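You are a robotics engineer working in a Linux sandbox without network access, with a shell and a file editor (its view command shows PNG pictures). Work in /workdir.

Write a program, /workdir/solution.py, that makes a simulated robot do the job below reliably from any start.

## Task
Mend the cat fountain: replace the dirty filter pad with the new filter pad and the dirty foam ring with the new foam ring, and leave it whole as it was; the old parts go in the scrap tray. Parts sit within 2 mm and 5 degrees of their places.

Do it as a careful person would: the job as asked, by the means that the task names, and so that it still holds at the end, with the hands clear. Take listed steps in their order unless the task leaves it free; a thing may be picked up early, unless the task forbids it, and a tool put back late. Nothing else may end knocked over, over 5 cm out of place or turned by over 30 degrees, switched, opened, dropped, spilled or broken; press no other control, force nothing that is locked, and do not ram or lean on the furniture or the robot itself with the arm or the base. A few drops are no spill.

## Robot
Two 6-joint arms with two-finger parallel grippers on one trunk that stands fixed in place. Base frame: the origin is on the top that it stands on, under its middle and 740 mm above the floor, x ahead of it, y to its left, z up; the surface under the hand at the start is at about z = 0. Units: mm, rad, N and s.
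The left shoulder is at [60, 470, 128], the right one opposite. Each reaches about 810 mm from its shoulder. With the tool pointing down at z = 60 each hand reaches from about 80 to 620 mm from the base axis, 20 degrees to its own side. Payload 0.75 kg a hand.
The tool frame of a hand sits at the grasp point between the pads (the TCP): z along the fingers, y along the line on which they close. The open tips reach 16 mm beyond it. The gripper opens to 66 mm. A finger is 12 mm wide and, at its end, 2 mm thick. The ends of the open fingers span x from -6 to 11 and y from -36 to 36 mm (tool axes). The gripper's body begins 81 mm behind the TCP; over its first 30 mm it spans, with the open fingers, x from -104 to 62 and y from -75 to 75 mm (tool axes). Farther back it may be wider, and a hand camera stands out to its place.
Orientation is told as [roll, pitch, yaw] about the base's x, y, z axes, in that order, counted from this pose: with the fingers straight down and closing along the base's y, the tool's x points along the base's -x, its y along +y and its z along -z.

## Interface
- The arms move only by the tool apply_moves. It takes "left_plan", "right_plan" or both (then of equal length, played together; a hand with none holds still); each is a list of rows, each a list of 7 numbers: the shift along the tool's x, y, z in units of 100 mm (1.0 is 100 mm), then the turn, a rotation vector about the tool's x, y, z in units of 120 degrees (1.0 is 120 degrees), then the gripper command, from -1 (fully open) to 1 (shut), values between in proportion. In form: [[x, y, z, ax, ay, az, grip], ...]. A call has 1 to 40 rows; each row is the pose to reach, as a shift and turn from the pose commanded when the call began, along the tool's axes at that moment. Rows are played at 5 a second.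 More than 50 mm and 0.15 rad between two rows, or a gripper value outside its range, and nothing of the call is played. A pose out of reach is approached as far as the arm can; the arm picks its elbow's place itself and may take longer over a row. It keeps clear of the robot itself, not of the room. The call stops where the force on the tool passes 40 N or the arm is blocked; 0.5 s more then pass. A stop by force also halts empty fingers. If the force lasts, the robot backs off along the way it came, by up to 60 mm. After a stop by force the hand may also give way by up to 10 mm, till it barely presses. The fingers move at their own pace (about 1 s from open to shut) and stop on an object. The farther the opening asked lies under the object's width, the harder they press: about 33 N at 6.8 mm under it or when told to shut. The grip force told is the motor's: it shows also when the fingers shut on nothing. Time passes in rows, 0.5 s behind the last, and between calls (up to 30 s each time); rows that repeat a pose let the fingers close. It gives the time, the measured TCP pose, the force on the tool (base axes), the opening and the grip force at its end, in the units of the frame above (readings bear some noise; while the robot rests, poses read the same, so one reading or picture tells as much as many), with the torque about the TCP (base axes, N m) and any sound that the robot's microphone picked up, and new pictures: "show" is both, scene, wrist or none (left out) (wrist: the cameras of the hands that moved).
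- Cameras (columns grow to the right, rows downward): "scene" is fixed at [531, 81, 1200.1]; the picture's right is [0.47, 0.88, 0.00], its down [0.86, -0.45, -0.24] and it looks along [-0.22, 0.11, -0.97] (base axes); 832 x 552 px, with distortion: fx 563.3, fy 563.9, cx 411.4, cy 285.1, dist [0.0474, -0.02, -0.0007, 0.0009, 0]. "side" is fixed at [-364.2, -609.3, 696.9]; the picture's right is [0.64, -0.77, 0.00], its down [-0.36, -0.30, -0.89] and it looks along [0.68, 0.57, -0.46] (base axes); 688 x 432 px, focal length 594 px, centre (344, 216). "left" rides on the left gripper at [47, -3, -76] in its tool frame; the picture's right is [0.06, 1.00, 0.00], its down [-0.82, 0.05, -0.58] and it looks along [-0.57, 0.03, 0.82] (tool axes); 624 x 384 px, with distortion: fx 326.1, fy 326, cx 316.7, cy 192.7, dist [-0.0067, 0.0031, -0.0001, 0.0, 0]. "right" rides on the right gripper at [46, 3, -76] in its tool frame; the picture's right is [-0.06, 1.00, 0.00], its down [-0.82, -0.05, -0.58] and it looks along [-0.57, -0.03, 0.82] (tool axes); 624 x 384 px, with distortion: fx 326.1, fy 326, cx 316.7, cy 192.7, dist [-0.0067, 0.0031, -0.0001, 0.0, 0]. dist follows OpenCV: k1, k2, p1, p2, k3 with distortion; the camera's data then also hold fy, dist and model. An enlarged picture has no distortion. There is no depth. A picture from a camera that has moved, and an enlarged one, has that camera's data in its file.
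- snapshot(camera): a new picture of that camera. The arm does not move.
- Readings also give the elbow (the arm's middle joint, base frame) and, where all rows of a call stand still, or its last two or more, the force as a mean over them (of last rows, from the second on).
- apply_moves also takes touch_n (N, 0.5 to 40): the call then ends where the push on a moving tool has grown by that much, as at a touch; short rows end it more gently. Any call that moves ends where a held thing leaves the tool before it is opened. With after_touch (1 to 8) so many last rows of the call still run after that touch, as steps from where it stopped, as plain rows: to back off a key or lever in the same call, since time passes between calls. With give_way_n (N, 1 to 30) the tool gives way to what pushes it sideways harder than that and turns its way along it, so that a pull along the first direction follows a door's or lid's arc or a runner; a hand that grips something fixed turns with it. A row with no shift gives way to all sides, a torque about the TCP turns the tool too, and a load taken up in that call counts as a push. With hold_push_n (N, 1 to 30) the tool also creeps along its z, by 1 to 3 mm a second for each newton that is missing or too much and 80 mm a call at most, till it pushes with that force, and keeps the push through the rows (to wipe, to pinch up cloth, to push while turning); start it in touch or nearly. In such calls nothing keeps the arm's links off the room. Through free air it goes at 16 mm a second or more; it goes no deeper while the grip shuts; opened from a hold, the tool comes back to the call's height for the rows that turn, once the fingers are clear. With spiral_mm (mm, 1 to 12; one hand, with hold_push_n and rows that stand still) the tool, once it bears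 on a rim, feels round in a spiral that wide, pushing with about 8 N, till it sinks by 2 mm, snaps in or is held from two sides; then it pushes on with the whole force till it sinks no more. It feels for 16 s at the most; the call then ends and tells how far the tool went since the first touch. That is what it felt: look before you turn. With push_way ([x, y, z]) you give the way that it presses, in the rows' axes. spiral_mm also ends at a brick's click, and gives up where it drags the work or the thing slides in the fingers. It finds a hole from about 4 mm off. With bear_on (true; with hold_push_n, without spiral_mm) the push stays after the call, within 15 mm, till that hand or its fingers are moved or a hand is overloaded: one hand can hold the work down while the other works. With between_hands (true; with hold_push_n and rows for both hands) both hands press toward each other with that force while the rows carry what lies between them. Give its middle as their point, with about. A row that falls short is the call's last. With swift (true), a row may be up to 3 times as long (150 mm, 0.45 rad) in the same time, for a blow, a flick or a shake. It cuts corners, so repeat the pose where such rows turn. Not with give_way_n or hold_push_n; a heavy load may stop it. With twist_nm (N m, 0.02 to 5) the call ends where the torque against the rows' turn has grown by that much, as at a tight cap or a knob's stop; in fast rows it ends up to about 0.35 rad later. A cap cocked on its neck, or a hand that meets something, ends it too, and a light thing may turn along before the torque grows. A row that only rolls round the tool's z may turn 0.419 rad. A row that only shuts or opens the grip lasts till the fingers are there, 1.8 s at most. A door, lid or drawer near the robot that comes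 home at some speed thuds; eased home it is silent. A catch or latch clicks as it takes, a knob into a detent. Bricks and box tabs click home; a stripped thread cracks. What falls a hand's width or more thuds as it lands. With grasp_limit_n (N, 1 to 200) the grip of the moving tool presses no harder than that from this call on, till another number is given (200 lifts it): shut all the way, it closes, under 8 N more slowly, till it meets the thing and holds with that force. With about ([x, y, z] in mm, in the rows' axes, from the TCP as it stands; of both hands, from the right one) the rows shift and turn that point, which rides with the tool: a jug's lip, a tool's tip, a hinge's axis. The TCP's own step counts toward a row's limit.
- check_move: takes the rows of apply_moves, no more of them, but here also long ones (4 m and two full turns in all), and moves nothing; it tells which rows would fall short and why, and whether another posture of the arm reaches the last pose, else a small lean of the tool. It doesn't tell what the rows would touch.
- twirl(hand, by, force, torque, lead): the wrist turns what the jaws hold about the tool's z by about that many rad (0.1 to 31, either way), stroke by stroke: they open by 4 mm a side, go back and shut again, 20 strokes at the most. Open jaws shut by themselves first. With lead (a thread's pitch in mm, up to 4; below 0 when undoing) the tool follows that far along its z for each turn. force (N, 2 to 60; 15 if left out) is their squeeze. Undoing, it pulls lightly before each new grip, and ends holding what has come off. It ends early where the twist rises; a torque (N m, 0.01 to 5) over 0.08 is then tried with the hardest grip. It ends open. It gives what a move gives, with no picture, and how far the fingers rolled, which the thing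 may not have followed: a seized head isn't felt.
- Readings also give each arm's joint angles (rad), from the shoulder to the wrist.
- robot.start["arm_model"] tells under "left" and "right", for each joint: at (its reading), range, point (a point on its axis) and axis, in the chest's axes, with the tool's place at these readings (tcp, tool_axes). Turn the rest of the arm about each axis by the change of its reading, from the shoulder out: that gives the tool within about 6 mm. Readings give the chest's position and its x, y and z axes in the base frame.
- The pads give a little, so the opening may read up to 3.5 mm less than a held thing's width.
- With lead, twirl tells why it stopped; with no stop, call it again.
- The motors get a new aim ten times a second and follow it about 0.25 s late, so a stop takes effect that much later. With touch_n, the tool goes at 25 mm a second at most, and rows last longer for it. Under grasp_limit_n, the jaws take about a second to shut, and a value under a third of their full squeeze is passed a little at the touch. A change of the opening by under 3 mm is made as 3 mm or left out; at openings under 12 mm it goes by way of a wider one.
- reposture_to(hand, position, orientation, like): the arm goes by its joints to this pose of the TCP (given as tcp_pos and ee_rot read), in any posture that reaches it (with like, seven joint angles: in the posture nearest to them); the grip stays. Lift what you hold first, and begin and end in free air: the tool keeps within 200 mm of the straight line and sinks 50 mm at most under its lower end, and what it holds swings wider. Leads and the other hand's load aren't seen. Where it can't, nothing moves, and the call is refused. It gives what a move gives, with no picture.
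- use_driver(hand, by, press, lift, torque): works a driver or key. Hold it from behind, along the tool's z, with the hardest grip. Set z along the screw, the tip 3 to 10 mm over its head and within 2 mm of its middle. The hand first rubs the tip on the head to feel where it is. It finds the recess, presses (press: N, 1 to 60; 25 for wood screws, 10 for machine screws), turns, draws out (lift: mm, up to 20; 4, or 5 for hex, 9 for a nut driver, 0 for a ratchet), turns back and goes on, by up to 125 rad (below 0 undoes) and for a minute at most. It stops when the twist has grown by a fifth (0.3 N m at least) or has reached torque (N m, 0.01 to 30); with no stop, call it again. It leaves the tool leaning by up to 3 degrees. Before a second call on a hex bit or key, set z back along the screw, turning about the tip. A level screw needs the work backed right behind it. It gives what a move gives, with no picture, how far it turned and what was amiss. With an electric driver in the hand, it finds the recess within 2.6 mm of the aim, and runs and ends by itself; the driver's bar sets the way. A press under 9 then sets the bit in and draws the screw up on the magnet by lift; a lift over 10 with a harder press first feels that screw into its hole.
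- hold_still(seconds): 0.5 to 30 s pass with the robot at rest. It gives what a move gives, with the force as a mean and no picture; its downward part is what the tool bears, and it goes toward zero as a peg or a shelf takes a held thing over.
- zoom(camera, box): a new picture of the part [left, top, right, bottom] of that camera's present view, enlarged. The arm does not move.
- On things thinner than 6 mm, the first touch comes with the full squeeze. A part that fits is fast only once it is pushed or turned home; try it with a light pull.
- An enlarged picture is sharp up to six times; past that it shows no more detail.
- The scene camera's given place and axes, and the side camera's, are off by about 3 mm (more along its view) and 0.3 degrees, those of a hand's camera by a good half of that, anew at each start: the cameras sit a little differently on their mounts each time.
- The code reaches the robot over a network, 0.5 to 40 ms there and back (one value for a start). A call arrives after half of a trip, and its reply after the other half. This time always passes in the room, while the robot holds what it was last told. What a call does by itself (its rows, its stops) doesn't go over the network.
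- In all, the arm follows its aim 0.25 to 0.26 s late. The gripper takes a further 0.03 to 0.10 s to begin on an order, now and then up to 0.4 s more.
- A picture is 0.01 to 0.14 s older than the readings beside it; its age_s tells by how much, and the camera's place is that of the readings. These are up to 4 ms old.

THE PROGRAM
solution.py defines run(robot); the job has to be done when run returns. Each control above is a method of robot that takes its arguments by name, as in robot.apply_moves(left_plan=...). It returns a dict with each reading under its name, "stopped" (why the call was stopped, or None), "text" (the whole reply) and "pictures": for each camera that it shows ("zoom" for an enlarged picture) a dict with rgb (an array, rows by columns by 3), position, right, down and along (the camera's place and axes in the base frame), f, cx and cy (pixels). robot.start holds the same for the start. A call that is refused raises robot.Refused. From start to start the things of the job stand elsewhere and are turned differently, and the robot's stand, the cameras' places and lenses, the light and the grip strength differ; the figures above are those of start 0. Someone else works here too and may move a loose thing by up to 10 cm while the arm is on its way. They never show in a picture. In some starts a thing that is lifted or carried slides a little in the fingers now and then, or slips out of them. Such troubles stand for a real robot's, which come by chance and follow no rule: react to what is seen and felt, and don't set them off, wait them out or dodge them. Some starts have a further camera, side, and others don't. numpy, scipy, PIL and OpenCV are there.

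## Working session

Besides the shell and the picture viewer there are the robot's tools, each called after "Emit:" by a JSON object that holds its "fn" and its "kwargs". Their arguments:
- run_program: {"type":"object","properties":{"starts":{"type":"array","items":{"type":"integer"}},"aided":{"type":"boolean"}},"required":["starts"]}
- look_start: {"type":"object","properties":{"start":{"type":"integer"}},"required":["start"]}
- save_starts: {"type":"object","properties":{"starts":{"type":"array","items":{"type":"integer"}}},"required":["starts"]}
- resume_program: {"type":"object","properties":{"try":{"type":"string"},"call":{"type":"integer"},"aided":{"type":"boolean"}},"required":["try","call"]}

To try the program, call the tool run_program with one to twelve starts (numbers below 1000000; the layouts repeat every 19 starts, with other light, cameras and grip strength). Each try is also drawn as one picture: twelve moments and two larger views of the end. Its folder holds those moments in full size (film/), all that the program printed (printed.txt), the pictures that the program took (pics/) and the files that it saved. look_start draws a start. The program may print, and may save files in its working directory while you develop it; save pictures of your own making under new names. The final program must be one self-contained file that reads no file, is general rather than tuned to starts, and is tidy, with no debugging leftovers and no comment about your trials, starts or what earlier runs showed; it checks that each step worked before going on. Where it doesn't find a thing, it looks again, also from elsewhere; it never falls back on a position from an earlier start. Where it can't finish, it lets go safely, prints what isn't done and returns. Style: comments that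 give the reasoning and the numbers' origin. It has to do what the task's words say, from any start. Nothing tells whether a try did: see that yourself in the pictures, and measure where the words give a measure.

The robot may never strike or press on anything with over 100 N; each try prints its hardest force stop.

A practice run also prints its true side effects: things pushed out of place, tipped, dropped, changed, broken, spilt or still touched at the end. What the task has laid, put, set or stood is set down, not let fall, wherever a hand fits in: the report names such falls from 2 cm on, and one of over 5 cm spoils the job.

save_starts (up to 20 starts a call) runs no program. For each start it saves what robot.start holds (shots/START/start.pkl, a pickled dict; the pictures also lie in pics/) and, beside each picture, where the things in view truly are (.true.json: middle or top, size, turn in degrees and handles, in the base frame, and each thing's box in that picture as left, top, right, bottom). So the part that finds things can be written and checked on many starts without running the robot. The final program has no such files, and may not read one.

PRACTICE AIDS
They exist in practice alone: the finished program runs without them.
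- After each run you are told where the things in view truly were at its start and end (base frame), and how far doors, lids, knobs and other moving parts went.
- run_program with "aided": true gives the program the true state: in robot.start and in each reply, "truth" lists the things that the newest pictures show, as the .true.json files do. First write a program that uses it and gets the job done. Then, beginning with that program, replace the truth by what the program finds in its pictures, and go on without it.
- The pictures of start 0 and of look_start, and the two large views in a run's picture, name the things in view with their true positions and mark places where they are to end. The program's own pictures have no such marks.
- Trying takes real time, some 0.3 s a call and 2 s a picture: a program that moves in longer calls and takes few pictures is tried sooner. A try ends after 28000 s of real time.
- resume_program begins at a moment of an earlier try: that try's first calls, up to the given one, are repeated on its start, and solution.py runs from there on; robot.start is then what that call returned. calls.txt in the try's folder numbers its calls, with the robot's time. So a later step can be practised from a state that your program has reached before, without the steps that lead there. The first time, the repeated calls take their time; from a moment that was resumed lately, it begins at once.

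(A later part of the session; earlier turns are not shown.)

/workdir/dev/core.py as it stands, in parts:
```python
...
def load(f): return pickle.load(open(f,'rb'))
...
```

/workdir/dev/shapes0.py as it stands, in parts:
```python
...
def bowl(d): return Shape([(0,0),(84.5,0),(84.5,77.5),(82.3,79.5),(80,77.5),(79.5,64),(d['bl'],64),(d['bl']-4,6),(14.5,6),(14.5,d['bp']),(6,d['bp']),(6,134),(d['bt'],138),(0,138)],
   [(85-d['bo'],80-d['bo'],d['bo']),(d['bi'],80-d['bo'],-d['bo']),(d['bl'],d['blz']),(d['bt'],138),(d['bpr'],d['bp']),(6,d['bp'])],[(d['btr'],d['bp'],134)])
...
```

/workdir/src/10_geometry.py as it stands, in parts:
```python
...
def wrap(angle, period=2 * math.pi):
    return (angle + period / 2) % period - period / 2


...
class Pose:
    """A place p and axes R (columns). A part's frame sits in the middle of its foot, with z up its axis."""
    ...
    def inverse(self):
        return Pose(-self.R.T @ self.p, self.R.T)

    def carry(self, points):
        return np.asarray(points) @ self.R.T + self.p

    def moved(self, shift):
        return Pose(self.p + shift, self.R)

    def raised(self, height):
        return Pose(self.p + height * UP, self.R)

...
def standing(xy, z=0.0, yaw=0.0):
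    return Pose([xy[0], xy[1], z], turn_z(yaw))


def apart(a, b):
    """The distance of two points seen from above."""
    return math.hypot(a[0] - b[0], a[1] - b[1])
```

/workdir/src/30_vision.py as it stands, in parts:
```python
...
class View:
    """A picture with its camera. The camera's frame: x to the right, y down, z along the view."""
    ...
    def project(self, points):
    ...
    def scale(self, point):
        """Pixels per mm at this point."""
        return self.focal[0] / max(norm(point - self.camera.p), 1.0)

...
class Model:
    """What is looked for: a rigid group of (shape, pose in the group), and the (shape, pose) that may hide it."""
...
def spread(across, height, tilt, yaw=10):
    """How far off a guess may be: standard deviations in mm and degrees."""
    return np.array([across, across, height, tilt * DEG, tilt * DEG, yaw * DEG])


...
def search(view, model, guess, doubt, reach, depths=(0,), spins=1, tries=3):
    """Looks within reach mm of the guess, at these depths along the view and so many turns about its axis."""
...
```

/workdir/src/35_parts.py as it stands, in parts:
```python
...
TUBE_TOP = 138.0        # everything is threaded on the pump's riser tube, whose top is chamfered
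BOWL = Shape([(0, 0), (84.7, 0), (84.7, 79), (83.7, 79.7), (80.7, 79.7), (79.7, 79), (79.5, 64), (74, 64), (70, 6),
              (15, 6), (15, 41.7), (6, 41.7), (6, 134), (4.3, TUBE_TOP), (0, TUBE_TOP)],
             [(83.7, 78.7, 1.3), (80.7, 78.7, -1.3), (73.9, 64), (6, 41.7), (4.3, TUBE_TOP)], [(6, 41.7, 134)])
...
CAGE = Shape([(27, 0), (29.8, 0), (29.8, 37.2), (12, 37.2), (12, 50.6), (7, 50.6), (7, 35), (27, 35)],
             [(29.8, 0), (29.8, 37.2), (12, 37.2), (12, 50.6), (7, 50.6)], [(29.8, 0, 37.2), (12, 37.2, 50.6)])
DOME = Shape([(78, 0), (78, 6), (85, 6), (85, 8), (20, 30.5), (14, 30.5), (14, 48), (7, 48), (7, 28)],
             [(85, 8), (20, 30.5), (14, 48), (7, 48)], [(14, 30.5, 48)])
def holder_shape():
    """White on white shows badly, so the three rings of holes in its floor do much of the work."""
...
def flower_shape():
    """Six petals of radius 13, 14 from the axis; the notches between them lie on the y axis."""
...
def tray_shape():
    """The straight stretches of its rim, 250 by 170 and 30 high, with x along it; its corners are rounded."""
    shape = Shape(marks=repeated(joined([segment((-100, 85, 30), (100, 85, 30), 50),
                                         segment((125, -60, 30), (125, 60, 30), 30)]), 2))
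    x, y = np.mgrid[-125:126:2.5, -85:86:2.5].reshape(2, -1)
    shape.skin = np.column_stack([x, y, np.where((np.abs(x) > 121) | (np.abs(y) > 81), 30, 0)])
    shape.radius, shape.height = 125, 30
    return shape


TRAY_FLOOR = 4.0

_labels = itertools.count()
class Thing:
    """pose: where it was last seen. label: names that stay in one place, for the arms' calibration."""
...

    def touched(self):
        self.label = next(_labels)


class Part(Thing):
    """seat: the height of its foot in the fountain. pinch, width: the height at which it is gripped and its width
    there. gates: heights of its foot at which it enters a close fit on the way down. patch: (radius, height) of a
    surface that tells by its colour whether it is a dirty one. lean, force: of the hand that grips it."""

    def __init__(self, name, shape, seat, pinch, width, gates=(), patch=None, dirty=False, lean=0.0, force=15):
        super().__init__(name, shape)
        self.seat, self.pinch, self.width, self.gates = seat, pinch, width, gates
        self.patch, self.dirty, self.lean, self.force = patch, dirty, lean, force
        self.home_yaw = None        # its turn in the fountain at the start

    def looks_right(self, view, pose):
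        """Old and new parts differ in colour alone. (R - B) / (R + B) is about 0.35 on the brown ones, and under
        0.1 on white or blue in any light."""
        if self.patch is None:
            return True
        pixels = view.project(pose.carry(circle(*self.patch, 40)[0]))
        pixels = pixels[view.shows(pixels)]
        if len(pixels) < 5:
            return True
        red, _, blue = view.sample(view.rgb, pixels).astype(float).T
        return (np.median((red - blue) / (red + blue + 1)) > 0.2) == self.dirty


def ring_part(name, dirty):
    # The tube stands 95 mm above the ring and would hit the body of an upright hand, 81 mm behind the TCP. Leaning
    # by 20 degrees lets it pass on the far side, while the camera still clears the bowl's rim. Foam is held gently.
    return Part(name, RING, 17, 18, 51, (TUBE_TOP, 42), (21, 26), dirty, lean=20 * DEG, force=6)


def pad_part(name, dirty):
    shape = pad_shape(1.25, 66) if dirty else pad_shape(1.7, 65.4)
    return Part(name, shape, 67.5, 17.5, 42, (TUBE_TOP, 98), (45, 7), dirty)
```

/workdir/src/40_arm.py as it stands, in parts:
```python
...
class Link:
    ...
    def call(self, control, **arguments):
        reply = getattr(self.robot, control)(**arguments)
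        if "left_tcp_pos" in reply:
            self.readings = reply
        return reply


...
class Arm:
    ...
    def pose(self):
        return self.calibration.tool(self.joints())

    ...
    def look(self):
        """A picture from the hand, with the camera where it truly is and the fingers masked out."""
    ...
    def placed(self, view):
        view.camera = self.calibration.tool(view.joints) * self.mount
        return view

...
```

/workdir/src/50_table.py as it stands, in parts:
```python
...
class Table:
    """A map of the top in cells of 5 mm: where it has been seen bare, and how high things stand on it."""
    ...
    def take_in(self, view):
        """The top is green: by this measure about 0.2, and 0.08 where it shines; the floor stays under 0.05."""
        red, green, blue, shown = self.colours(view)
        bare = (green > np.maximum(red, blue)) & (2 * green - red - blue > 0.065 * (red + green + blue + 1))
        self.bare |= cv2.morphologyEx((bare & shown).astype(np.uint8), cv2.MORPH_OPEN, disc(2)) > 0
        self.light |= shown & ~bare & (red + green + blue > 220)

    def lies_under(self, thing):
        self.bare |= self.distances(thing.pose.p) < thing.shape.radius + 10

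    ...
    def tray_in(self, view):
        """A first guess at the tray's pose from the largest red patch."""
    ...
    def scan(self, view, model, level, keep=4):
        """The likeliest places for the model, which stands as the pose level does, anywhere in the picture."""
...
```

```bash
cd /workdir && cat dev/core.py dev/mont.py && cat solution.py | head -80 && cat dev/e5.py && cat runs/009_start1/printed.txt | tail -30 && ls runs/009_start1 | head -50
```

```text
import pickle,glob,json,sys,time
from PIL import Image
for f in sorted(glob.glob('/workdir/src/*.py')): exec(compile(open(f).read(),f,'exec'))
np.set_printoptions(precision=2,suppress=True,linewidth=170)
def load(f): return pickle.load(open(f,'rb'))
def overlay(view,model,pose,k=1,img=None,crop=False):
    v=cv2.resize(view.rgb,None,fx=k,fy=k,interpolation=cv2.INTER_CUBIC) if img is None else img
    p,t=model.visible_edges(view,pose)
    if len(p)==0: return v
    px,n=pixels_and_normals(view,pose,p,t); o,s=edge_candidates(view,px,n,3)
    good=((s>0)&(abs(o)<0.9)).any(1)
    for q,g in zip(px,good): cv2.circle(v,tuple(int(round(x)) for x in (q+0.5)*k-0.5),0 if k<2 else 1,(0,255,0) if g else (255,0,0),-1)
    if crop:
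        a=np.maximum(px.min(0)*k-20,0).astype(int); b=(px.max(0)*k+20).astype(int); v=v[a[1]:b[1],a[0]:b[0]]
    return v
def sheet(ims,out,cols=3,w=600,h=None):
    h=h or int(w*0.62); W=Image.new('RGB',(w*cols,h*((len(ims)+cols-1)//cols)))
    for k,i in enumerate(ims):
        i=Image.fromarray(i); s=min(w/i.width,h/i.height); W.paste(i.resize((max(1,int(i.width*s)),max(1,int(i.height*s))),Image.LANCZOS),(w*(k%cols),h*(k//cols)))
    W.save(out)
def truths(s): return {t['name']:t for f in glob.glob(f'/workdir/shots/{s}/pics/*.true.json') for t in json.load(open(f))['things']}
import sys
from PIL import Image
# mont.py out cols width files...
out,cols,w=sys.argv[1],int(sys.argv[2]),int(sys.argv[3]); fs=sys.argv[4:]
ims=[Image.open(f).convert('RGB') for f in fs]; ims=[i.resize((w,int(i.height*w/i.width)),Image.LANCZOS) for i in ims]
h=max(i.height for i in ims); W=Image.new('RGB',(w*cols,h*((len(ims)+cols-1)//cols)))
for k,i in enumerate(ims): W.paste(i,(w*(k%cols),h*(k//cols)))
W.save(out)
import numpy as np, cv2, pickle, math
from scipy.spatial.transform import Rotation as Rot
from PIL import Image
R0=np.diag([-1.,1,-1])
def rot(rpy): return Rot.from_euler('xyz',rpy).as_matrix()@R0
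def rpy(R): return Rot.from_matrix(R@R0).as_euler('xyz')
def rv(v): return Rot.from_rotvec(v).as_matrix()
def logr(R): return Rot.from_matrix(R).as_rotvec()
np.set_printoptions(precision=2,suppress=True,linewidth=150)
class Dev:
    def __init__(s,robot):
        s.r=robot; s.last=robot.start; s.grip={'left':-1,'right':-1}; s.log=[]
        s.cmd={h:s.pose(h) for h in('left','right')}
    def pose(s,h): return np.array(s.last[h+'_tcp_pos'],float),rot(s.last[h+'_ee_rot'])
    def call(s,name,**k):
        r=getattr(s.r,name)(**k)
        if 'left_tcp_pos' in r: s.last=r
        return r
    def rows(s,h,dp,dR,step=25,astep=0.1,grip=None,hold=0):
        # dp, dR in base frame
        p,R=s.cmd[h]
        w=logr(dR); n=int(max(1,math.ceil(np.linalg.norm(dp)/step),math.ceil(np.linalg.norm(w)/astep)))
        g=s.grip[h] if grip is None else grip
        rows=[list(R.T@dp*(i/n)/100)+list(R.T@w*(i/n)/np.radians(120))+[g] for i in range(1,n+1)]
        return rows+[rows[-1]]*hold
    def rel(s,h,dp=(0,0,0),dR=np.eye(3),step=25,astep=0.1,grip=None,hold=0,**k):
        dp=np.array(dp,float)
        rows=s.rows(h,dp,dR,step,astep,grip,hold)
        if len(rows)>40:
            half=rv(logr(dR)/2)
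            s.rel(h,dp/2,half,step,astep,grip,0,**k); return s.rel(h,dp/2,half,step,astep,grip,hold,**k)
        if grip is not None: s.grip[h]=grip
        r=s.call('apply_moves',**{h+'_plan':[[float(x) for x in q] for q in rows]},**k)
        p,R=s.cmd[h]
        s.cmd[h]=(p+dp,Rot.from_matrix(dR@R).as_matrix()) if not r['stopped'] else s.pose(h)
        s.say(h,r)
        return r
    def say(s,h,r):
        print(f"t{r['time']:.1f} {h} p{np.array(r[h+'_tcp_pos'])} rot{np.degrees(r[h+'_ee_rot'])} cmd-{s.cmd[h][0]-s.pose(h)[0]} {np.degrees(logr(s.cmd[h][1]@s.pose(h)[1].T))} F{np.array(r[h+'_force'])} w{r[h+'_width']} gf{r[h+'_gripper_force']} {r['stopped'] or ''} {r.get('sound','')}")
    def to(s,h,p,R,fix=1,**k):
        c,C=s.cmd[h]
        r=s.rel(h,np.array(p,float)-c,R@C.T,**k)
        for i in range(fix):
            q,Q=s.pose(h)
            r=s.rel(h,np.array(p,float)-q,R@Q.T)
        return r
    def keep(s,name,r,cam):
        p=r['pictures'][cam]
        d=dict(p); d['read']={k:v for k,v in s.last.items() if k not in('pictures','text','arm_model')}; d['truth']=r.get('truth')
        pickle.dump(d,open(name+'.pkl','wb')); Image.fromarray(p['rgb']).save(name+'.png')
        return d
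    def snap(s,cam,name): return s.keep(name,s.call('snapshot',camera=cam),cam)
    def zoom(s,cam,box,name): return s.keep(name,s.call('zoom',camera=cam,box=[float(b) for b in box]),'zoom')
    def zoom_at(s,cam,P,half,name):
        c=s.r.start['pictures'].get(cam) if cam in('scene','side') and cam in s.r.start['pictures'] else None
        if c is None: c=s.call('snapshot',camera=cam)['pictures'][cam]
        u=proj(c,P); d=(np.array(P)-c['position'])@c['along']; hh=half*c['f']/d
        H,W=c['rgb'].shape[:2]
        return s.zoom(cam,[max(0,u[0]-hh*W/H),max(0,u[1]-hh),min(W,u[0]+hh*W/H),min(H,u[1]+hh)],name)
def proj(c,P):
    d=np.array(P,float)-c['position']
    z=d@c['along']; x=d@c['right']/z; y=d@c['down']/z
    if c.get('dist') is not None:
        k1,k2,p1,p2,k3=c['dist']; r2=x*x+y*y; g=1+k1*r2+k2*r2*r2+k3*r2**3
        x,y=x*g+2*p1*x*y+p2*(r2+2*x*x),y*g+p1*(r2+2*y*y)+2*p2*x*y
    return np.stack([c['cx']+c['f']*x,c['cy']+c.get('fy',c['f'])*y],-1)
def truth(r,name):
    for t in r.get('truth') or []:
        if t['name']==name: return t
def show_truth(r):
    for t in r.get('truth') or []: print('   ',t['name'],t.get('centre',t.get('top')),t['size'],t['yaw'],t.get('tilt'),t.get('foot_top_z'),t.get('handles',''))
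def Rx(a): return rv([a,0,0])
def Ry(a): return rv([0,a,0])
def Rz(a): return rv([0,0,a])
SH={'left':np.array([60,470,128.]),'right':np.array([60,-470,128.])}
U=np.array([59.55,0,300.]); FA=300.; WT=199.7
RT=np.array([[0,0,1.],[0,1,0],[-1,0,0]])  # tool axes at zero
def fk(h,q):
    A=Rz(q[0])@Ry(q[1]); B=A@Ry(q[2]); C=B@Rx(q[3])@Ry(q[4])@Rx(q[5])
    return SH[h]+A@U+B@[FA,0,0]+C@[WT,0,0], C@RT
def run(robot):
    d=Mv(robot); h='left'; rng=np.random.default_rng(1)
    def sync(h,p,R):
        d.call('reposture_to',hand=h,position=[float(x) for x in p],orientation=[float(x) for x in rpy(R)],like=d.last[h+'_joint angles']); d.cmd[h]=(np.array(p,float),R); d.b[h][1]=0
    sync(h,*d.pose(h))
    d.line('right',[250,-400,330],rot([0,0,0]),quiet=True)
    k=0
    for name,n in(('steel dome',14),('filter pad',8),('foam ring',6)):
        P=np.array(truth(robot.start,name)['centre'])
        az=math.atan2(P[1]-470,P[0]-60)
        for i in range(n):
            yaw=az+rng.uniform(-1,1); tilt=rng.uniform(-0.45,0.1); roll=rng.uniform(-0.15,0.15)
            if i==0: yaw,tilt,roll=az,0,0
            R=Rz(yaw)@Ry(tilt)@Rx(roll)@R0
            v=R@np.array([-0.35,0,0.94]); dist=rng.uniform(170,260) if name=='steel dome' else rng.uniform(150,260)
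            p=P-v*dist-R@[47,-3,-76]
            p[2]=max(p[2],200 if name=='steel dome' else 90 if np.linalg.norm(p[:2]-truth(robot.start,'steel dome')['centre'][:2])>190 else 200)
            if i==0: q,Q=d.pose(h); d.line(h,[q[0],q[1],260],Q,quiet=True); d.line(h,[p[0],p[1],260],R,quiet=True)
            d.line(h,p,R); d.call('hold_still',seconds=0.5); d.snap(h,f'c{k:02d}_{name[:4]}'); k+=1
    q,Q=d.pose(h); d.line(h,[q[0],q[1],260],Q,quiet=True)
    d.line(h,[250,150,200],rot([0,0,0]),quiet=True)
    d.line('right',[250,-230,300],rot([0,-0.96,math.pi/2]),quiet=True)
    d.snap('right','prof0'); d.zoom_at('right',[250,150,270],100,'prof1')
    d.line(h,[250,150,200],rot([0,0,-math.pi/2]),quiet=True); d.zoom_at('right',[250,150,270],100,'prof2')
t9.2 left p[227.5 177.9 260.6] err[ 0.35 -0.48  1.46] [-0.8  -0.45  0.01] qe[ 0.02 -0.47  0.25 -0.01 -0.7   0.01] sg[ 0 -1 -1  0  1  0] b[-0.02 -0.87 -0.24  0.    0.09  0.02] F[ 3.5 -4.4 -2.1] w66.1  
t12.5 left p[230.  188.5 208.7] err[ 0.65 -0.88 -0.8 ] [-0.35 -0.06  0.11] qe[ 0.09  0.01  0.19 -0.12 -0.54 -0.01] sg[ 1 -1  1 -1 -1  1] b[ 0.05 -0.86 -0.11 -0.08 -0.08  0.01] F[ 3.6 -9.2  3.5] w66.1  
t16.1 left p[193.  202.1 204.2] err[ 0.85 -0.58 -1.45] [ 0.42 -0.09  0.17] qe[-0.08  0.45 -0.12  0.34  0.1  -0.3 ] sg[-1 -1  1  1 -1 -1] b[-0.01 -0.55 -0.19  0.02 -0.01 -0.11] F[ 3.5 -8.4  3.8] w66.1  
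t20.1 left p[251.4 170.  215. ] err[-0.25 -0.91  4.32] [-0.49 -0.31  0.04] qe[-0.11 -0.3  -0.47 -0.02  0.18 -0.15] sg[ 1  1 -1 -1  1  1] b[-0.09 -0.76 -0.4   0.01  0.11 -0.22] F[-6.4  7.3 -5.1] w66.1  
t23.4 left p[268.2 179.1 200. ] err[-0.48  0.19  0.  ] [-0.21 -0.07 -0.19] qe[ 0.02 -0.18  0.23 -0.11 -0.19  0.28] sg[ 1 -1  1 -1 -1  1] b[-0.07 -0.89 -0.24 -0.07 -0.02 -0.1 ] F[ 7.3 -9.   3.1] w66.1  
t28.8 left p[169.9 190.9 244.8] err[ 1.64 -1.    0.07] [ 0.1  -0.11  0.27] qe[ 0.16  0.33 -0.29  0.15  0.04 -0.1 ] sg[-1 -1 -1  1  1 -1] b[ 0.04 -0.65 -0.44  0.04  0.01 -0.17] F[ 1.4 -1.5 -5.1] w66.1  
t32.4 left p[220.6 143.9 202.3] err[-0.83  0.37  1.72] [-0.35 -0.2   0.01] qe[-0.12 -0.42  0.18  0.04 -0.16 -0.14] sg[ 1  1 -1 -1  1 -1] b[-0.04 -0.95 -0.31  0.07 -0.1  -0.27] F[-5.5  8.9 -5.6] w66.1  
t38.8 left p[249.5 147.  199.2] err[ 0.39 -0.25  0.8 ] [-0.12  0.15 -0.42] qe[ 0.12  0.02 -0.19 -0.15  0.1   0.56] sg[ 1  1 -1  1  1  1] b[ 0.04 -0.93 -0.45 -0.04 -0.03 -0.15] F[-4.7  6.9 -4. ] w66.1  
t43.4 left p[213.2 169.8 259.8] err[-0.01  0.2  -1.37] [ 0.25  0.17 -0.11] qe[ 0.04  0.14  0.11 -0.04  0.05  0.14] sg[-1 -1 -1  1  1 -1] b[ 0.07 -0.83 -0.37 -0.07  0.   -0.05] F[ 2.4 -4.9 -2.3] w66.1  
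t48.6 left p[261.5 164.3 198.1] err[-0.46 -0.86  1.9 ] [-0.39 -0.13 -0.28] qe[-0.06 -0.18 -0.12 -0.15 -0.05  0.25] sg[ 1  1  1 -1 -1  1] b[ 0.02 -0.96 -0.46 -0.18 -0.03  0.07] F[-2.4  2.   0.1] w66.1  
t53.9 left p[232.8 152.1 203.4] err[-0.1   0.02  0.82] [-0.01  0.    0.16] qe[-0.01 -0.03 -0.13 -0.01  0.15 -0.16] sg[-1  1 -1  1  1 -1] b[ 0.02 -0.98 -0.55 -0.18  0.07 -0.05] F[-4.2  9.5 -4.5] w66.1  
t57.3 left p[190.4 162.8 239.4] err[ 0.21  0.97 -2.13] [ 0.52 -0.26 -0.02] qe[-0.16  0.1   0.3   0.42  0.02 -0.14] sg[-1 -1  1  1 -1 -1] b[-0.1  -0.91 -0.34 -0.08  0.09 -0.15] F[ 3.7 -9.6  5. ] w66.1  
t63.1 left p[246.7 176.4 247.1] err[1.23 0.1  1.26] [-0.23 -0.25 -0.23] qe[ 0.14 -0.11 -0.11  0.08 -0.13  0.37] sg[ 1  1 -1 -1  1  1] b[ 0.   -0.98 -0.42 -0.02  0.   -0.03] F[-4.6  5.3 -5.3] w66.1  
t65.9 left p[258.7 153.2 200. ] err[0.27 0.37 0.  ] [-0.09  0.04  0.08] qe[ 0.11 -0.07  0.09 -0.09 -0.07  0.05] sg[ 1  1 -1 -1 -1 -1] b[ 0.08 -1.03 -0.35 -0.08 -0.05  0.  ] F[-5.4  8.4 -2.9] w66.1  
t76.8 left p[240.3 503.7 125.8] err[-0.13  0.25 -1.  ] [-0.07  0.4  -0.  ] qe[ 0.08  0.37 -0.03  0.01  0.07  0.08] sg[ 0  1  1  1 -1  0] b[ 0.08 -0.49 -0.37 -0.04  0.1  -0.04] F[-0.3 -0.5  5.4] w66.1  
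t80.5 left p[176.1 527.5 124.3] err[ 0.47 -0.4  -1.84] [-0.84  0.3  -0.26] qe[-0.23  0.99  0.05 -0.08 -0.12  0.09] sg[ 1 -1  1 -1  1  1] b[-0.05  0.01 -0.34 -0.1   0.01  0.03] F[4.6 5.2 2.6] w66.1  
t85.5 left p[208.  464.2 124.9] err[0.96 0.53 2.09] [-0.01 -0.61  0.27] qe[-0.01 -0.35 -0.18  0.27  0.03 -0.33] sg[-1  1 -1  1  1 -1] b[-0.06 -0.23 -0.46  0.01  0.03 -0.09] F[-6.2  4.4 -5.6] w66.1  
t88.7 left p[242.9 505.4 125.2] err[-0.03 -0.2   1.28] [ 0.12 -0.6   0.03] qe[ 0.03 -0.58  0.13 -0.09 -0.15  0.04] sg[ 1  1 -1 -1  1  1] b[-0.04 -0.64 -0.37 -0.05 -0.07 -0.06] F[-5.6 -2.9 -3.8] w66.1  
t91.8 left p[251.8 488.2  90.5] err[-0.76  0.39 -0.5 ] [0.1  0.19 0.24] qe[-0.01  0.07  0.06  0.1   0.13 -0.27] sg[-1  1  1  1 -1 -1] b[-0.05 -0.59 -0.33  0.02  0.02 -0.18] F[-0.2  0.8  5.6] w66.1  
t95.4 left p[242.9 478.3 167.5] err[0.36 0.72 1.56] [ 0.16 -0.27 -0.3 ] qe[ 0.02 -0.19 -0.18  0.19  0.09  0.28] sg[ 1  1 -1 -1  1  1] b[-0.04 -0.73 -0.46  0.13  0.08 -0.06] F[-6.  -0.9 -5.1] w66.1  
t98.6 left p[232.  483.2  93.5] err[-1.29 -0.52 -3.5 ] [0.49 0.53 0.03] qe[-0.9   0.66  0.4   0.65 -0.11 -1.28] sg[-1 -1  1  1 -1 -1] b[-0.17 -0.26 -0.25  0.23  0.01 -0.18] F[ 7.9 -1.   1.9] w66.1  
t101.7 left p[237.3 470.   88.7] err[ 0.86 -0.83  1.3 ] [-0.16 -0.38  0.32] qe[-0.17 -0.09 -0.21  0.02  0.11 -0.49] sg[-1  1 -1  1  1 -1] b[-0.29 -0.33 -0.4   0.25  0.09 -0.29] F[-4.9  5.3 -2.3] w66.1  
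t112.4 left p[222.7 312.4 203.1] err[-0.36  0.45 -3.1 ] [ 0.2   0.37 -0.03] qe[ 0.12  0.21  0.43 -0.11 -0.24  0.15] sg[ 1 -1  1 -1 -1  1] b[-0.08 -0.49 -0.29 -0.02 -0.18  0.05] F[ 5.5 -6.3  4.5] w66.1  
t116.0 left p[202.9 363.5 103.6] err[-1.31 -0.21 -2.53] [ 0.06  0.98 -0.09] qe[ 0.07  0.76  0.08 -0.21  0.2   0.17] sg[ 1 -1  1 -1 -1  1] b[-0.03  0.01 -0.24 -0.13 -0.04  0.16] F[ 7.9 -3.6  2.4] w66.1  
t120.0 left p[236.2 349.9 144.5] err[ 0.81 -0.45  4.18] [-0.21 -0.92 -0.11] qe[-0.24 -0.7  -0.33  0.26  0.1  -0.2 ] sg[-1  1 -1  1  1  1] b[-0.16 -0.47 -0.44 -0.02  0.03  0.05] F[-5.4  3.5 -4.6] w66.1  
t125.2 left p[172.9 318.  133.3] err[ 0.57 -0.23  0.37] [-0.32 -0.4   0.4 ] qe[-0.18 -0.19  0.1   0.33 -0.21 -0.73] sg[-1  1  1  1  1 -1] b[-0.28 -0.61 -0.37  0.09 -0.12 -0.07] F[0.9 2.8 2.2] w66.1  
t128.1 left p[194.1 308.2 199. ] err[0.94 1.25 1.  ] [-0.2  -0.2   0.37] qe[ 0.31 -0.28  0.01  0.09  0.01 -0.06] sg[ 1  1 -1 -1  1 -1] b[-0.15 -0.8  -0.37  0.15 -0.11 -0.11] F[-3.5  4.2 -5.6] w66.1  
t131.3 left p[197.  302.7 200. ] err[0.6  1.08 0.  ] [0.11 0.01 0.31] qe[ 0.23 -0.02  0.01  0.04  0.14 -0.05] sg[-1  1  1  1  1 -1] b[-0.02 -0.82 -0.36  0.18 -0.01 -0.15] F[2.3 0.6 3.1] w66.1  
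c00_stee.pkl
c00_stee.png
c01_stee.pkl
c01_stee.png
c02_stee.pkl
c02_stee.png
c03_stee.pkl
c03_stee.png
c04_stee.pkl
c04_stee.png
c05_stee.pkl
c05_stee.png
c06_stee.pkl
c06_stee.png
c07_stee.pkl
c07_stee.png
c08_stee.pkl
c08_stee.png
c09_stee.pkl
c09_stee.png
c10_stee.pkl
c10_stee.png
c11_stee.pkl
c11_stee.png
c12_stee.pkl
c12_stee.png
c13_stee.pkl
c13_stee.png
c14_filt.pkl
c14_filt.png
c15_filt.pkl
c15_filt.png
c16_filt.pkl
c16_filt.png
c17_filt.pkl
c17_filt.png
c18_filt.pkl
c18_filt.png
c19_filt.pkl
c19_filt.png
c20_filt.pkl
c20_filt.png
c21_filt.pkl
c21_filt.png
c22_foam.pkl
c22_foam.png
c23_foam.pkl
c23_foam.png
c24_foam.pkl
c24_foam.png
```

View /workdir/start0/pics/000_scene.png

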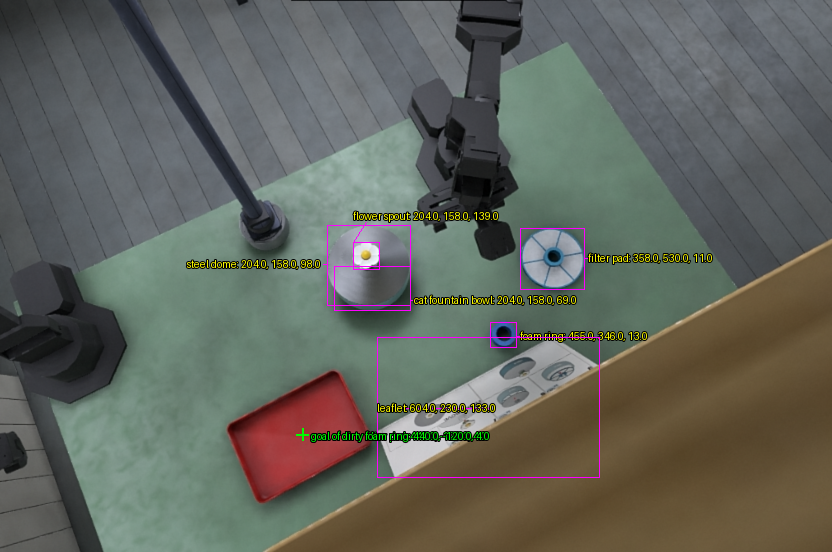

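View /workdir/start0/pics/000_side.png

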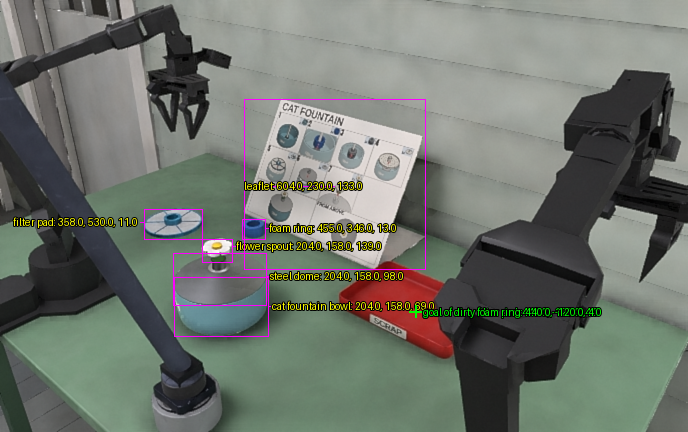

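```bash
cd /workdir && python3 dev/mont.py /tmp/m.png 2 700 runs/009_start1/prof1.png runs/009_start1/prof2.png && python3 - <<'E'
import pickle
d=pickle.load(open('/workdir/shots/0/start.pkl','rb'))
print(d.keys()); print(d['pictures'].keys()); print({k:(v if k!='rgb' else v.shape) for k,v in d['pictures']['scene'].items()})
E
cat runs/008_start1/calls.txt | head -20; ls runs/008_start1 | head -80
```

```text
dict_keys(['stopped', 'text', 'time', 'left_tcp_pos', 'left_ee_rot', 'left_force', 'left_ft_torque', 'left_width', 'left_gripper_force', 'left_joint angles', 'left_elbow', 'right_tcp_pos', 'right_ee_rot', 'right_force', 'right_ft_torque', 'right_width', 'right_gripper_force', 'right_joint angles', 'right_elbow', 'chest position', 'chest axes', 'pictures', 'arm_model'])
dict_keys(['scene', 'right', 'left', 'side'])
{'position': array([ 531. ,   81. , 1200.1]), 'right': array([0.4685, 0.8835, 0.    ]), 'down': array([ 0.8566, -0.4543, -0.2447]), 'along': array([-0.2162,  0.1147, -0.9696]), 'f': 563.3, 'cx': 411.4, 'cy': 285.1, 'fy': 563.9, 'dist': array([ 0.0474, -0.02  , -0.0007,  0.0009,  0.    ]), 'model': 'radial', 'age_s': 0.021, 'rgb': (552, 832, 3)}
1 5.6 s apply_moves
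2 6.3 s apply_moves
3 10.7 s apply_moves
4 11.4 s apply_moves
5 13.3 s apply_moves
6 14.1 s apply_moves
7 14.1 s snapshot
8 15.8 s apply_moves
9 15.8 s snapshot
10 16.0 s zoom
11 17.9 s apply_moves
12 20.2 s apply_moves
13 20.2 s snapshot
14 20.4 s snapshot
15 20.4 s zoom
16 24.1 s apply_moves
17 26.7 s apply_moves
18 27.4 s apply_moves
19 28.8 s apply_moves
20 30.1 s apply_moves
cage_g0.pkl
cage_g0.png
cage_g1.pkl
cage_g1.png
cage_gs.pkl
cage_gs.png
cage_put.pkl
cage_put.png
cage_up.pkl
cage_up.png
cage_upr.pkl
cage_upr.png
calls.txt
film
film.png
pics
printed.txt
r100.pkl
r100.png
r50.pkl
r50.png
r60.pkl
r60.png
r70.pkl
r70.png
rr50.pkl
rr50.png
rr60.pkl
rr60.png
rr70.pkl
rr70.png
solution.py
v5_l.pkl
v5_l.png
v5_lz.pkl
v5_lz.png
v5_r.pkl
v5_r.png
v5_s.pkl
v5_s.png
```

View /tmp/m.png

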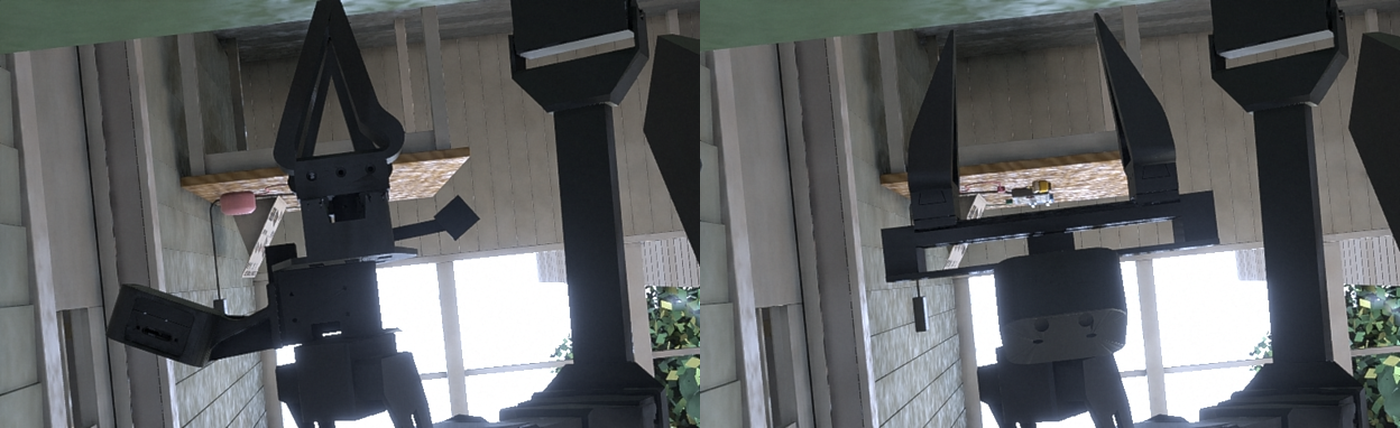

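```bash
cd /workdir && cat > src/55_world.py <<'E'


# ---------------------------------------------------------------- what is known of the things

SEEN = 0.6      # the least share of its edges that a thing shows when it is there; look-alikes stay under it
FEW = 40        # fewer edge points than this prove nothing


def is_found(seen):
    return seen.share > SEEN and seen.count > FEW


class World:
    def __init__(self, link, shoulders):
        self.link, self.table = link, Table(shoulders)
        self.bowl, self.tray = Thing("fountain", BOWL), Thing("scrap tray", tray_shape())
        self.old_ring, self.new_ring = ring_part("dirty foam ring", True), ring_part("new foam ring", False)
        self.old_pad, self.new_pad = pad_part("dirty filter pad", True), pad_part("new filter pad", False)
        self.cage = Part("pump cage", CAGE, 11.7, 47, 24, (TUBE_TOP - 35, 43))
        self.holder = Part("filter holder", holder_shape(), 64, 24, 27, (TUBE_TOP, 80))
        self.dome = Part("steel dome", DOME, 74, 41, 28, (TUBE_TOP - 28, 80))
        self.flower = Part("flower spout", flower_shape(), 122, 23, 50, (TUBE_TOP,), notched=True)
        self.stack = [self.old_ring, self.cage, self.holder, self.old_pad, self.dome, self.flower]  # bottom first
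        self.parts = self.stack + [self.new_ring, self.new_pad]

    def things(self, but=None):
        """All that has a known place; a part in the fingers has none."""
        return [thing for thing in [self.bowl, self.tray] + self.parts if thing.pose and thing is not but]

    def heights(self, margin, but=None):
        return self.table.heights(self.things(but), margin)

    def in_tray(self, point, margin=0):
        return bool(self.tray.pose) and all(np.abs(self.tray.pose.inverse().carry(point)[:2]) < TRAY_HALF + margin)

    def level(self, thing, point):
        """The height of the thing's foot when it stands properly at this point."""
        if thing in self.stack:
            return thing.seat
        return TRAY_FLOOR if thing in self.parts and self.in_tray(point) else 0.0

    def showing(self):
        """The fountain's parts from the top down, as far as any shows: the dome and the holder cover the rest."""
        parts = []
        for part in self.stack[::-1]:
            parts.append(part)
            if part in (self.dome, self.holder):
                break
        return parts

    def top(self):
        return self.stack[-1] if self.stack else self.bowl

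    def model(self, thing, alone=False):
        """A thing with what may hide it. What is in the fountain is one group with it, unless it is wanted alone."""
        group = [thing]
        if not alone and (thing is self.bowl or thing in self.stack):
            group = self.showing() + [self.bowl]
        base = self.level(thing, thing.pose.p) if len(group) > 1 else 0
        bodies = [(body.shape, Pose().raised(self.level(body, thing.pose.p) - base if len(group) > 1 else 0))
                  for body in group]
        others = [(other.shape, other.pose) for other in self.things() if other not in group and other.shape.faces
                  and apart(other.pose.p, thing.pose.p) < 200]
        return Model(bodies, others)

    def stand(self, thing, xy, yaw=None):
        """Enters the thing as upright at xy. Its marks tell its turn only within their period; the rest is known
        from how it was moved. The fountain takes its parts along."""
        old = thing.pose.yaw if thing.pose else 0.0
        if yaw is None or thing.shape.period is None:
            yaw = old
        else:
            yaw = old + wrap(yaw - old, thing.shape.period)
        if thing is self.bowl:
            for part in self.stack:
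                self.stand(part, xy if part.pose is None else part.pose.p[:2] - thing.pose.p[:2] + xy[:2])
        thing.pose = standing(xy, self.level(thing, np.r_[xy[:2], 0]), yaw)

    def enter(self, arm, view, thing, seen, height):
        """Hands a sighting to the arm's calibration. If it does not fit, the thing has been moved; if it does not
        fit as a moved thing either, it does not stand upright at that height."""
        for _ in range(2):
            if arm.calibration.add(view.joints, seen, thing.label, height):
                for known in self.things():
                    if known.label in arm.calibration.places:
                        self.stand(known, arm.calibration.places[known.label])
                arm.placed(view)
                return True
            thing.touched()
        return False

    def sight(self, arm, thing, reach=12, view=None):
        """Looks from the hand for the thing, within reach mm of its known place. Tells whether it is there."""
        view = view or arm.look()
        doubt, depths = spread(4, 2, 1.2), (0,)
        if len(arm.calibration.records) == 0:       # the hand may be 25 mm and 6 degrees from where it is read
            doubt, depths, reach = spread(15, 10, 6), (-15, 0, 15), 45
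        elif len(arm.calibration.records) < 3:
            doubt, reach = spread(6, 5, 2.5), max(reach, 20)
        in_fountain = thing is self.bowl or thing in self.stack
        target = self.top() if in_fountain else thing
        model = self.model(target)
        if arm.held:
            model.others.append((arm.held.shape, arm.pose() * arm.grip))
        seen = search(view, model, target.pose, doubt, reach, depths, spins=3)
        if not is_found(seen) or not (in_fountain or thing.looks_right(view, seen.pose)):
            return False
        if in_fountain:
            return self.sight_fountain(arm, view, seen.pose)
        if self.enter(arm, view, thing, seen, self.level(thing, seen.pose.p)):
            self.stand(thing, thing.pose.p, seen.pose.yaw)
        else:
            thing.pose = seen.pose
        return True

    def sight_fountain(self, arm, view, top_pose):
        """The parts may each sit 1 mm off the tube's axis, so the largest body that shows is fitted by itself."""
        top, body = self.top(), self.dome if self.dome in self.stack else self.bowl
        foot = top_pose * Pose().raised(-self.level(top, top_pose.p))
        model = Model([(body.shape, Pose())], [(other.shape, foot * Pose().raised(self.level(other, foot.p)))
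                                               for other in self.showing() if other is not body])
        if arm.held:
            model.others.append((arm.held.shape, arm.pose() * arm.grip))
        height = self.level(body, foot.p)
        seen = fit(view, model, foot * Pose().raised(height), spread(2, 2, 1.5), blur=2.5)
        if not is_found(seen) or not self.enter(arm, view, self.bowl, seen, height):
            return False
        if top is not self.bowl:
            self.stand(top, self.bowl.pose.p, top_pose.yaw)
            seen = fit(view, self.model(top, alone=True), top.pose, spread(1.5, 0.5, 0.5, 3), blur=2.5)
            if is_found(seen):
                self.stand(top, seen.pose.p, seen.pose.yaw)
        return True

    def misfit(self, arm, view, part):
        """How far the part's foot lies above its seat, and how much it tilts; None if it does not show."""
        seen = search(view, self.model(part, alone=True), part.pose, spread(2, 3, 3), 4, depths=(-6, -3, 0))
        return (seen.pose.p[2] - part.seat, seen.pose.tilt) if is_found(seen) else None

    def scene(self):
        view = View(self.link.call("snapshot", camera="scene")["pictures"]["scene"])
        self.table.take_in(view)
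        return view

    def enlarged(self, scene, point, radius):
        """The scene round this point. Its picture is three halves as wide as high, and sharp up to six times."""
        half = max((radius + 25) * scene.scale(point), scene.height / 10) * np.array([1.5, 1.0])
        middle = np.clip(scene.project(point), half, [scene.width, scene.height] - half)
        box = np.r_[middle - half, middle + half]
        return View(self.link.call("zoom", camera="scene", box=box.tolist())["pictures"]["zoom"])

    def discover(self, view, thing):
        """Searches the whole picture for the thing and enters its place. Tells whether it is there."""
        target = self.top() if thing is self.bowl else thing
        group = self.showing() + [self.bowl] if thing is self.bowl else [thing]
        seats = [body.seat if body in self.stack else 0 for body in group]
        model = Model([(body.shape, Pose().raised(seat - seats[0])) for body, seat in zip(group, seats)])
        if thing is self.tray:
            guesses = [guess for guess in [self.table.tray_in(view)] if guess]
        else:
            guesses = self.table.scan(view, model, Pose().raised(seats[0]))
        for guess in guesses:
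            close = view if view.joints is not None else self.enlarged(view, guess.at(model.middle), thing.shape.radius)
            seen = search(close, model, guess, spread(8, 3, 0.5), 20, spins=4, tries=5)
            if is_found(seen) and thing.looks_right(close, seen.pose):
                thing.touched()
                self.stand(thing, seen.pose.p)
                self.stand(target, seen.pose.p, seen.pose.yaw)
                self.table.lies_under(thing)
                return True
        return False
E
python3 - <<'E'
import re
p='/workdir/src/35_parts.py'; s=open(p).read()
s=s.replace('''    x, y = np.mgrid[-125:126:2.5, -85:86:2.5].reshape(2, -1)
    shape.skin''','''    shape.period = math.pi
    x, y = np.mgrid[-125:126:2.5, -85:86:2.5].reshape(2, -1)
    shape.skin''')
s=s.replace("TRAY_FLOOR = 4.0\n","TRAY_HALF, TRAY_FLOOR = np.array([125.0, 85.0]), 4.0\n")
s=s.replace('''    def touched(self):
        self.label = next(_labels)
''','''    def touched(self):
        self.label = next(_labels)

    def looks_right(self, view, pose):
        return True
''')
s=s.replace('''lean, force: of the hand that grips it."""

    def __init__(self, name, shape, seat, pinch, width, gates=(), patch=None, dirty=False, lean=0.0, force=15):''','''lean, force: of the hand that grips it. notched: it
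    can be gripped only across its y axis."""

    def __init__(self, name, shape, seat, pinch, width, gates, patch=None, dirty=False, lean=0.0, force=15,
                 notched=False):''')
s=s.replace("self.patch, self.dirty, self.lean, self.force = patch, dirty, lean, force","self.patch, self.dirty, self.lean, self.force, self.notched = patch, dirty, lean, force, notched")
open(p,'w').write(s)
E
python3 - <<'E'
import json,glob
for s in range(19):
    T={t['name']:t for f in glob.glob(f'/workdir/shots/{s}/pics/*.true.json') for t in json.load(open(f))['things']}
    print(s,*[f"{n[:6]}{[round(x) for x in T[n].get('centre',T[n].get('top'))[:2]]}/{T[n]['yaw']}" for n in('steel dome','filter pad','foam ring','scrap tray','leaflet') if n in T])
print(T['scrap tray'],T['leaflet'],T['cat fountain bowl'])
E
```

```text
0 steel [204, 158]/-117.0 filter[358, 530]/-107.0 foam r[455, 346]/-88.0 scrap [440, -120]/-90.0 leafle[604, 230]/-90.0
1 steel [246, 139]/-74.0 filter[264, 505]/73.0 foam r[229, 302]/-84.0 scrap [440, -120]/-90.0 leafle[576, 281]/-96.0
2 steel [187, 117]/-122.0 filter[286, 514]/-10.0 foam r[359, 326]/-87.0 scrap [440, -120]/-90.0 leafle[589, 256]/-92.0
3 steel [329, 155]/-123.0 filter[340, 510]/77.0 foam r[228, 360]/-32.0 scrap [440, -120]/-90.0 leafle[604, 230]/-90.0
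4 steel [168, 213]/-168.0 filter[283, 446]/-91.0 foam r[321, 214]/96.0 scrap [390, -120]/-90.0 leafle[554, 230]/-90.0
5 steel [249, 202]/-130.0 filter[362, 538]/-56.0 foam r[427, 264]/-77.0 scrap [440, -120]/-90.0 leafle[597, 242]/-92.0
6 steel [228, 254]/-104.0 filter[403, 569]/24.0 foam r[393, 370]/172.0 scrap [440, -120]/-90.0 leafle[604, 230]/-90.0
7 steel [319, 123]/-95.0 filter[224, 337]/-122.0 foam r[400, 486]/118.0 scrap [440, -120]/-90.0 leafle[583, 256]/-95.0
8 steel [197, 166]/-74.0 filter[362, 439]/-50.0 foam r[367, 202]/-47.0 scrap [440, -120]/-90.0 leafle[581, 261]/-89.0
9 steel [363, 114]/-86.0 filter[241, 419]/15.0 foam r[202, 250]/-95.0 scrap [440, -120]/-90.0 leafle[586, 248]/-87.0
10 steel [183, 144]/-117.0 filter[379, 436]/136.0 foam r[345, 196]/13.0 scrap [440, -120]/-90.0
11 steel [251, 158]/-73.0 filter[293, 468]/32.0 foam r[412, 284]/-31.0 scrap [440, -120]/-90.0 leafle[590, 307]/-86.0
12 steel [111, 142]/-90.0 filter[225, 388]/-109.0 foam r[296, 122]/169.0 scrap [340, -120]/-90.0 leafle[486, 259]/-91.0
13 steel [194, 215]/-79.0 filter[344, 414]/89.0 foam r[444, 179]/-128.0 scrap [440, -120]/-90.0 leafle[597, 257]/-90.0
14 steel [185, 95]/-90.0 filter[283, 533]/51.0 foam r[213, 261]/-168.0 scrap [390, -120]/-90.0 leafle[540, 243]/-91.0
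15 steel [204, 108]/-132.0 filter[266, 460]/-15.0 foam r[283, 321]/37.0 scrap [440, -120]/-90.0 leafle[568, 251]/-89.0
16 steel [185, 147]/-128.0 filter[401, 580]/166.0 foam r[340, 348]/113.0 scrap [440, -120]/-90.0 leafle[604, 230]/-90.0
17 steel [273, 128]/-93.0 filter[301, 555]/76.0 foam r[364, 323]/156.0 scrap [440, -120]/-90.0 leafle[604, 230]/-90.0
18 steel [212, 194]/-102.0 filter[294, 459]/114.0 foam r[362, 80]/-180.0 scrap [440, -120]/-90.0 leafle[597, 246]/-89.0
{'name': 'scrap tray', 'top': [440.0, -120.0, 4.0], 'size': [244.0, 164.0], 'yaw': -90.0} {'name': 'leaflet', 'centre': [597.0, 246.0, 133.0], 'size': [420.0, 193.0, 265.0], 'yaw': -89.0, 'tilt': 0, 'foot_top_z': [0.0, 265.0], 'box': [69, 173, 429, 387]} {'name': 'cat fountain bowl', 'centre': [212.0, 194.0, 69.0], 'size': [170.0, 170.0, 138.0], 'yaw': -102.0, 'tilt': 0, 'foot_top_z': [0.0, 138.0]}
```

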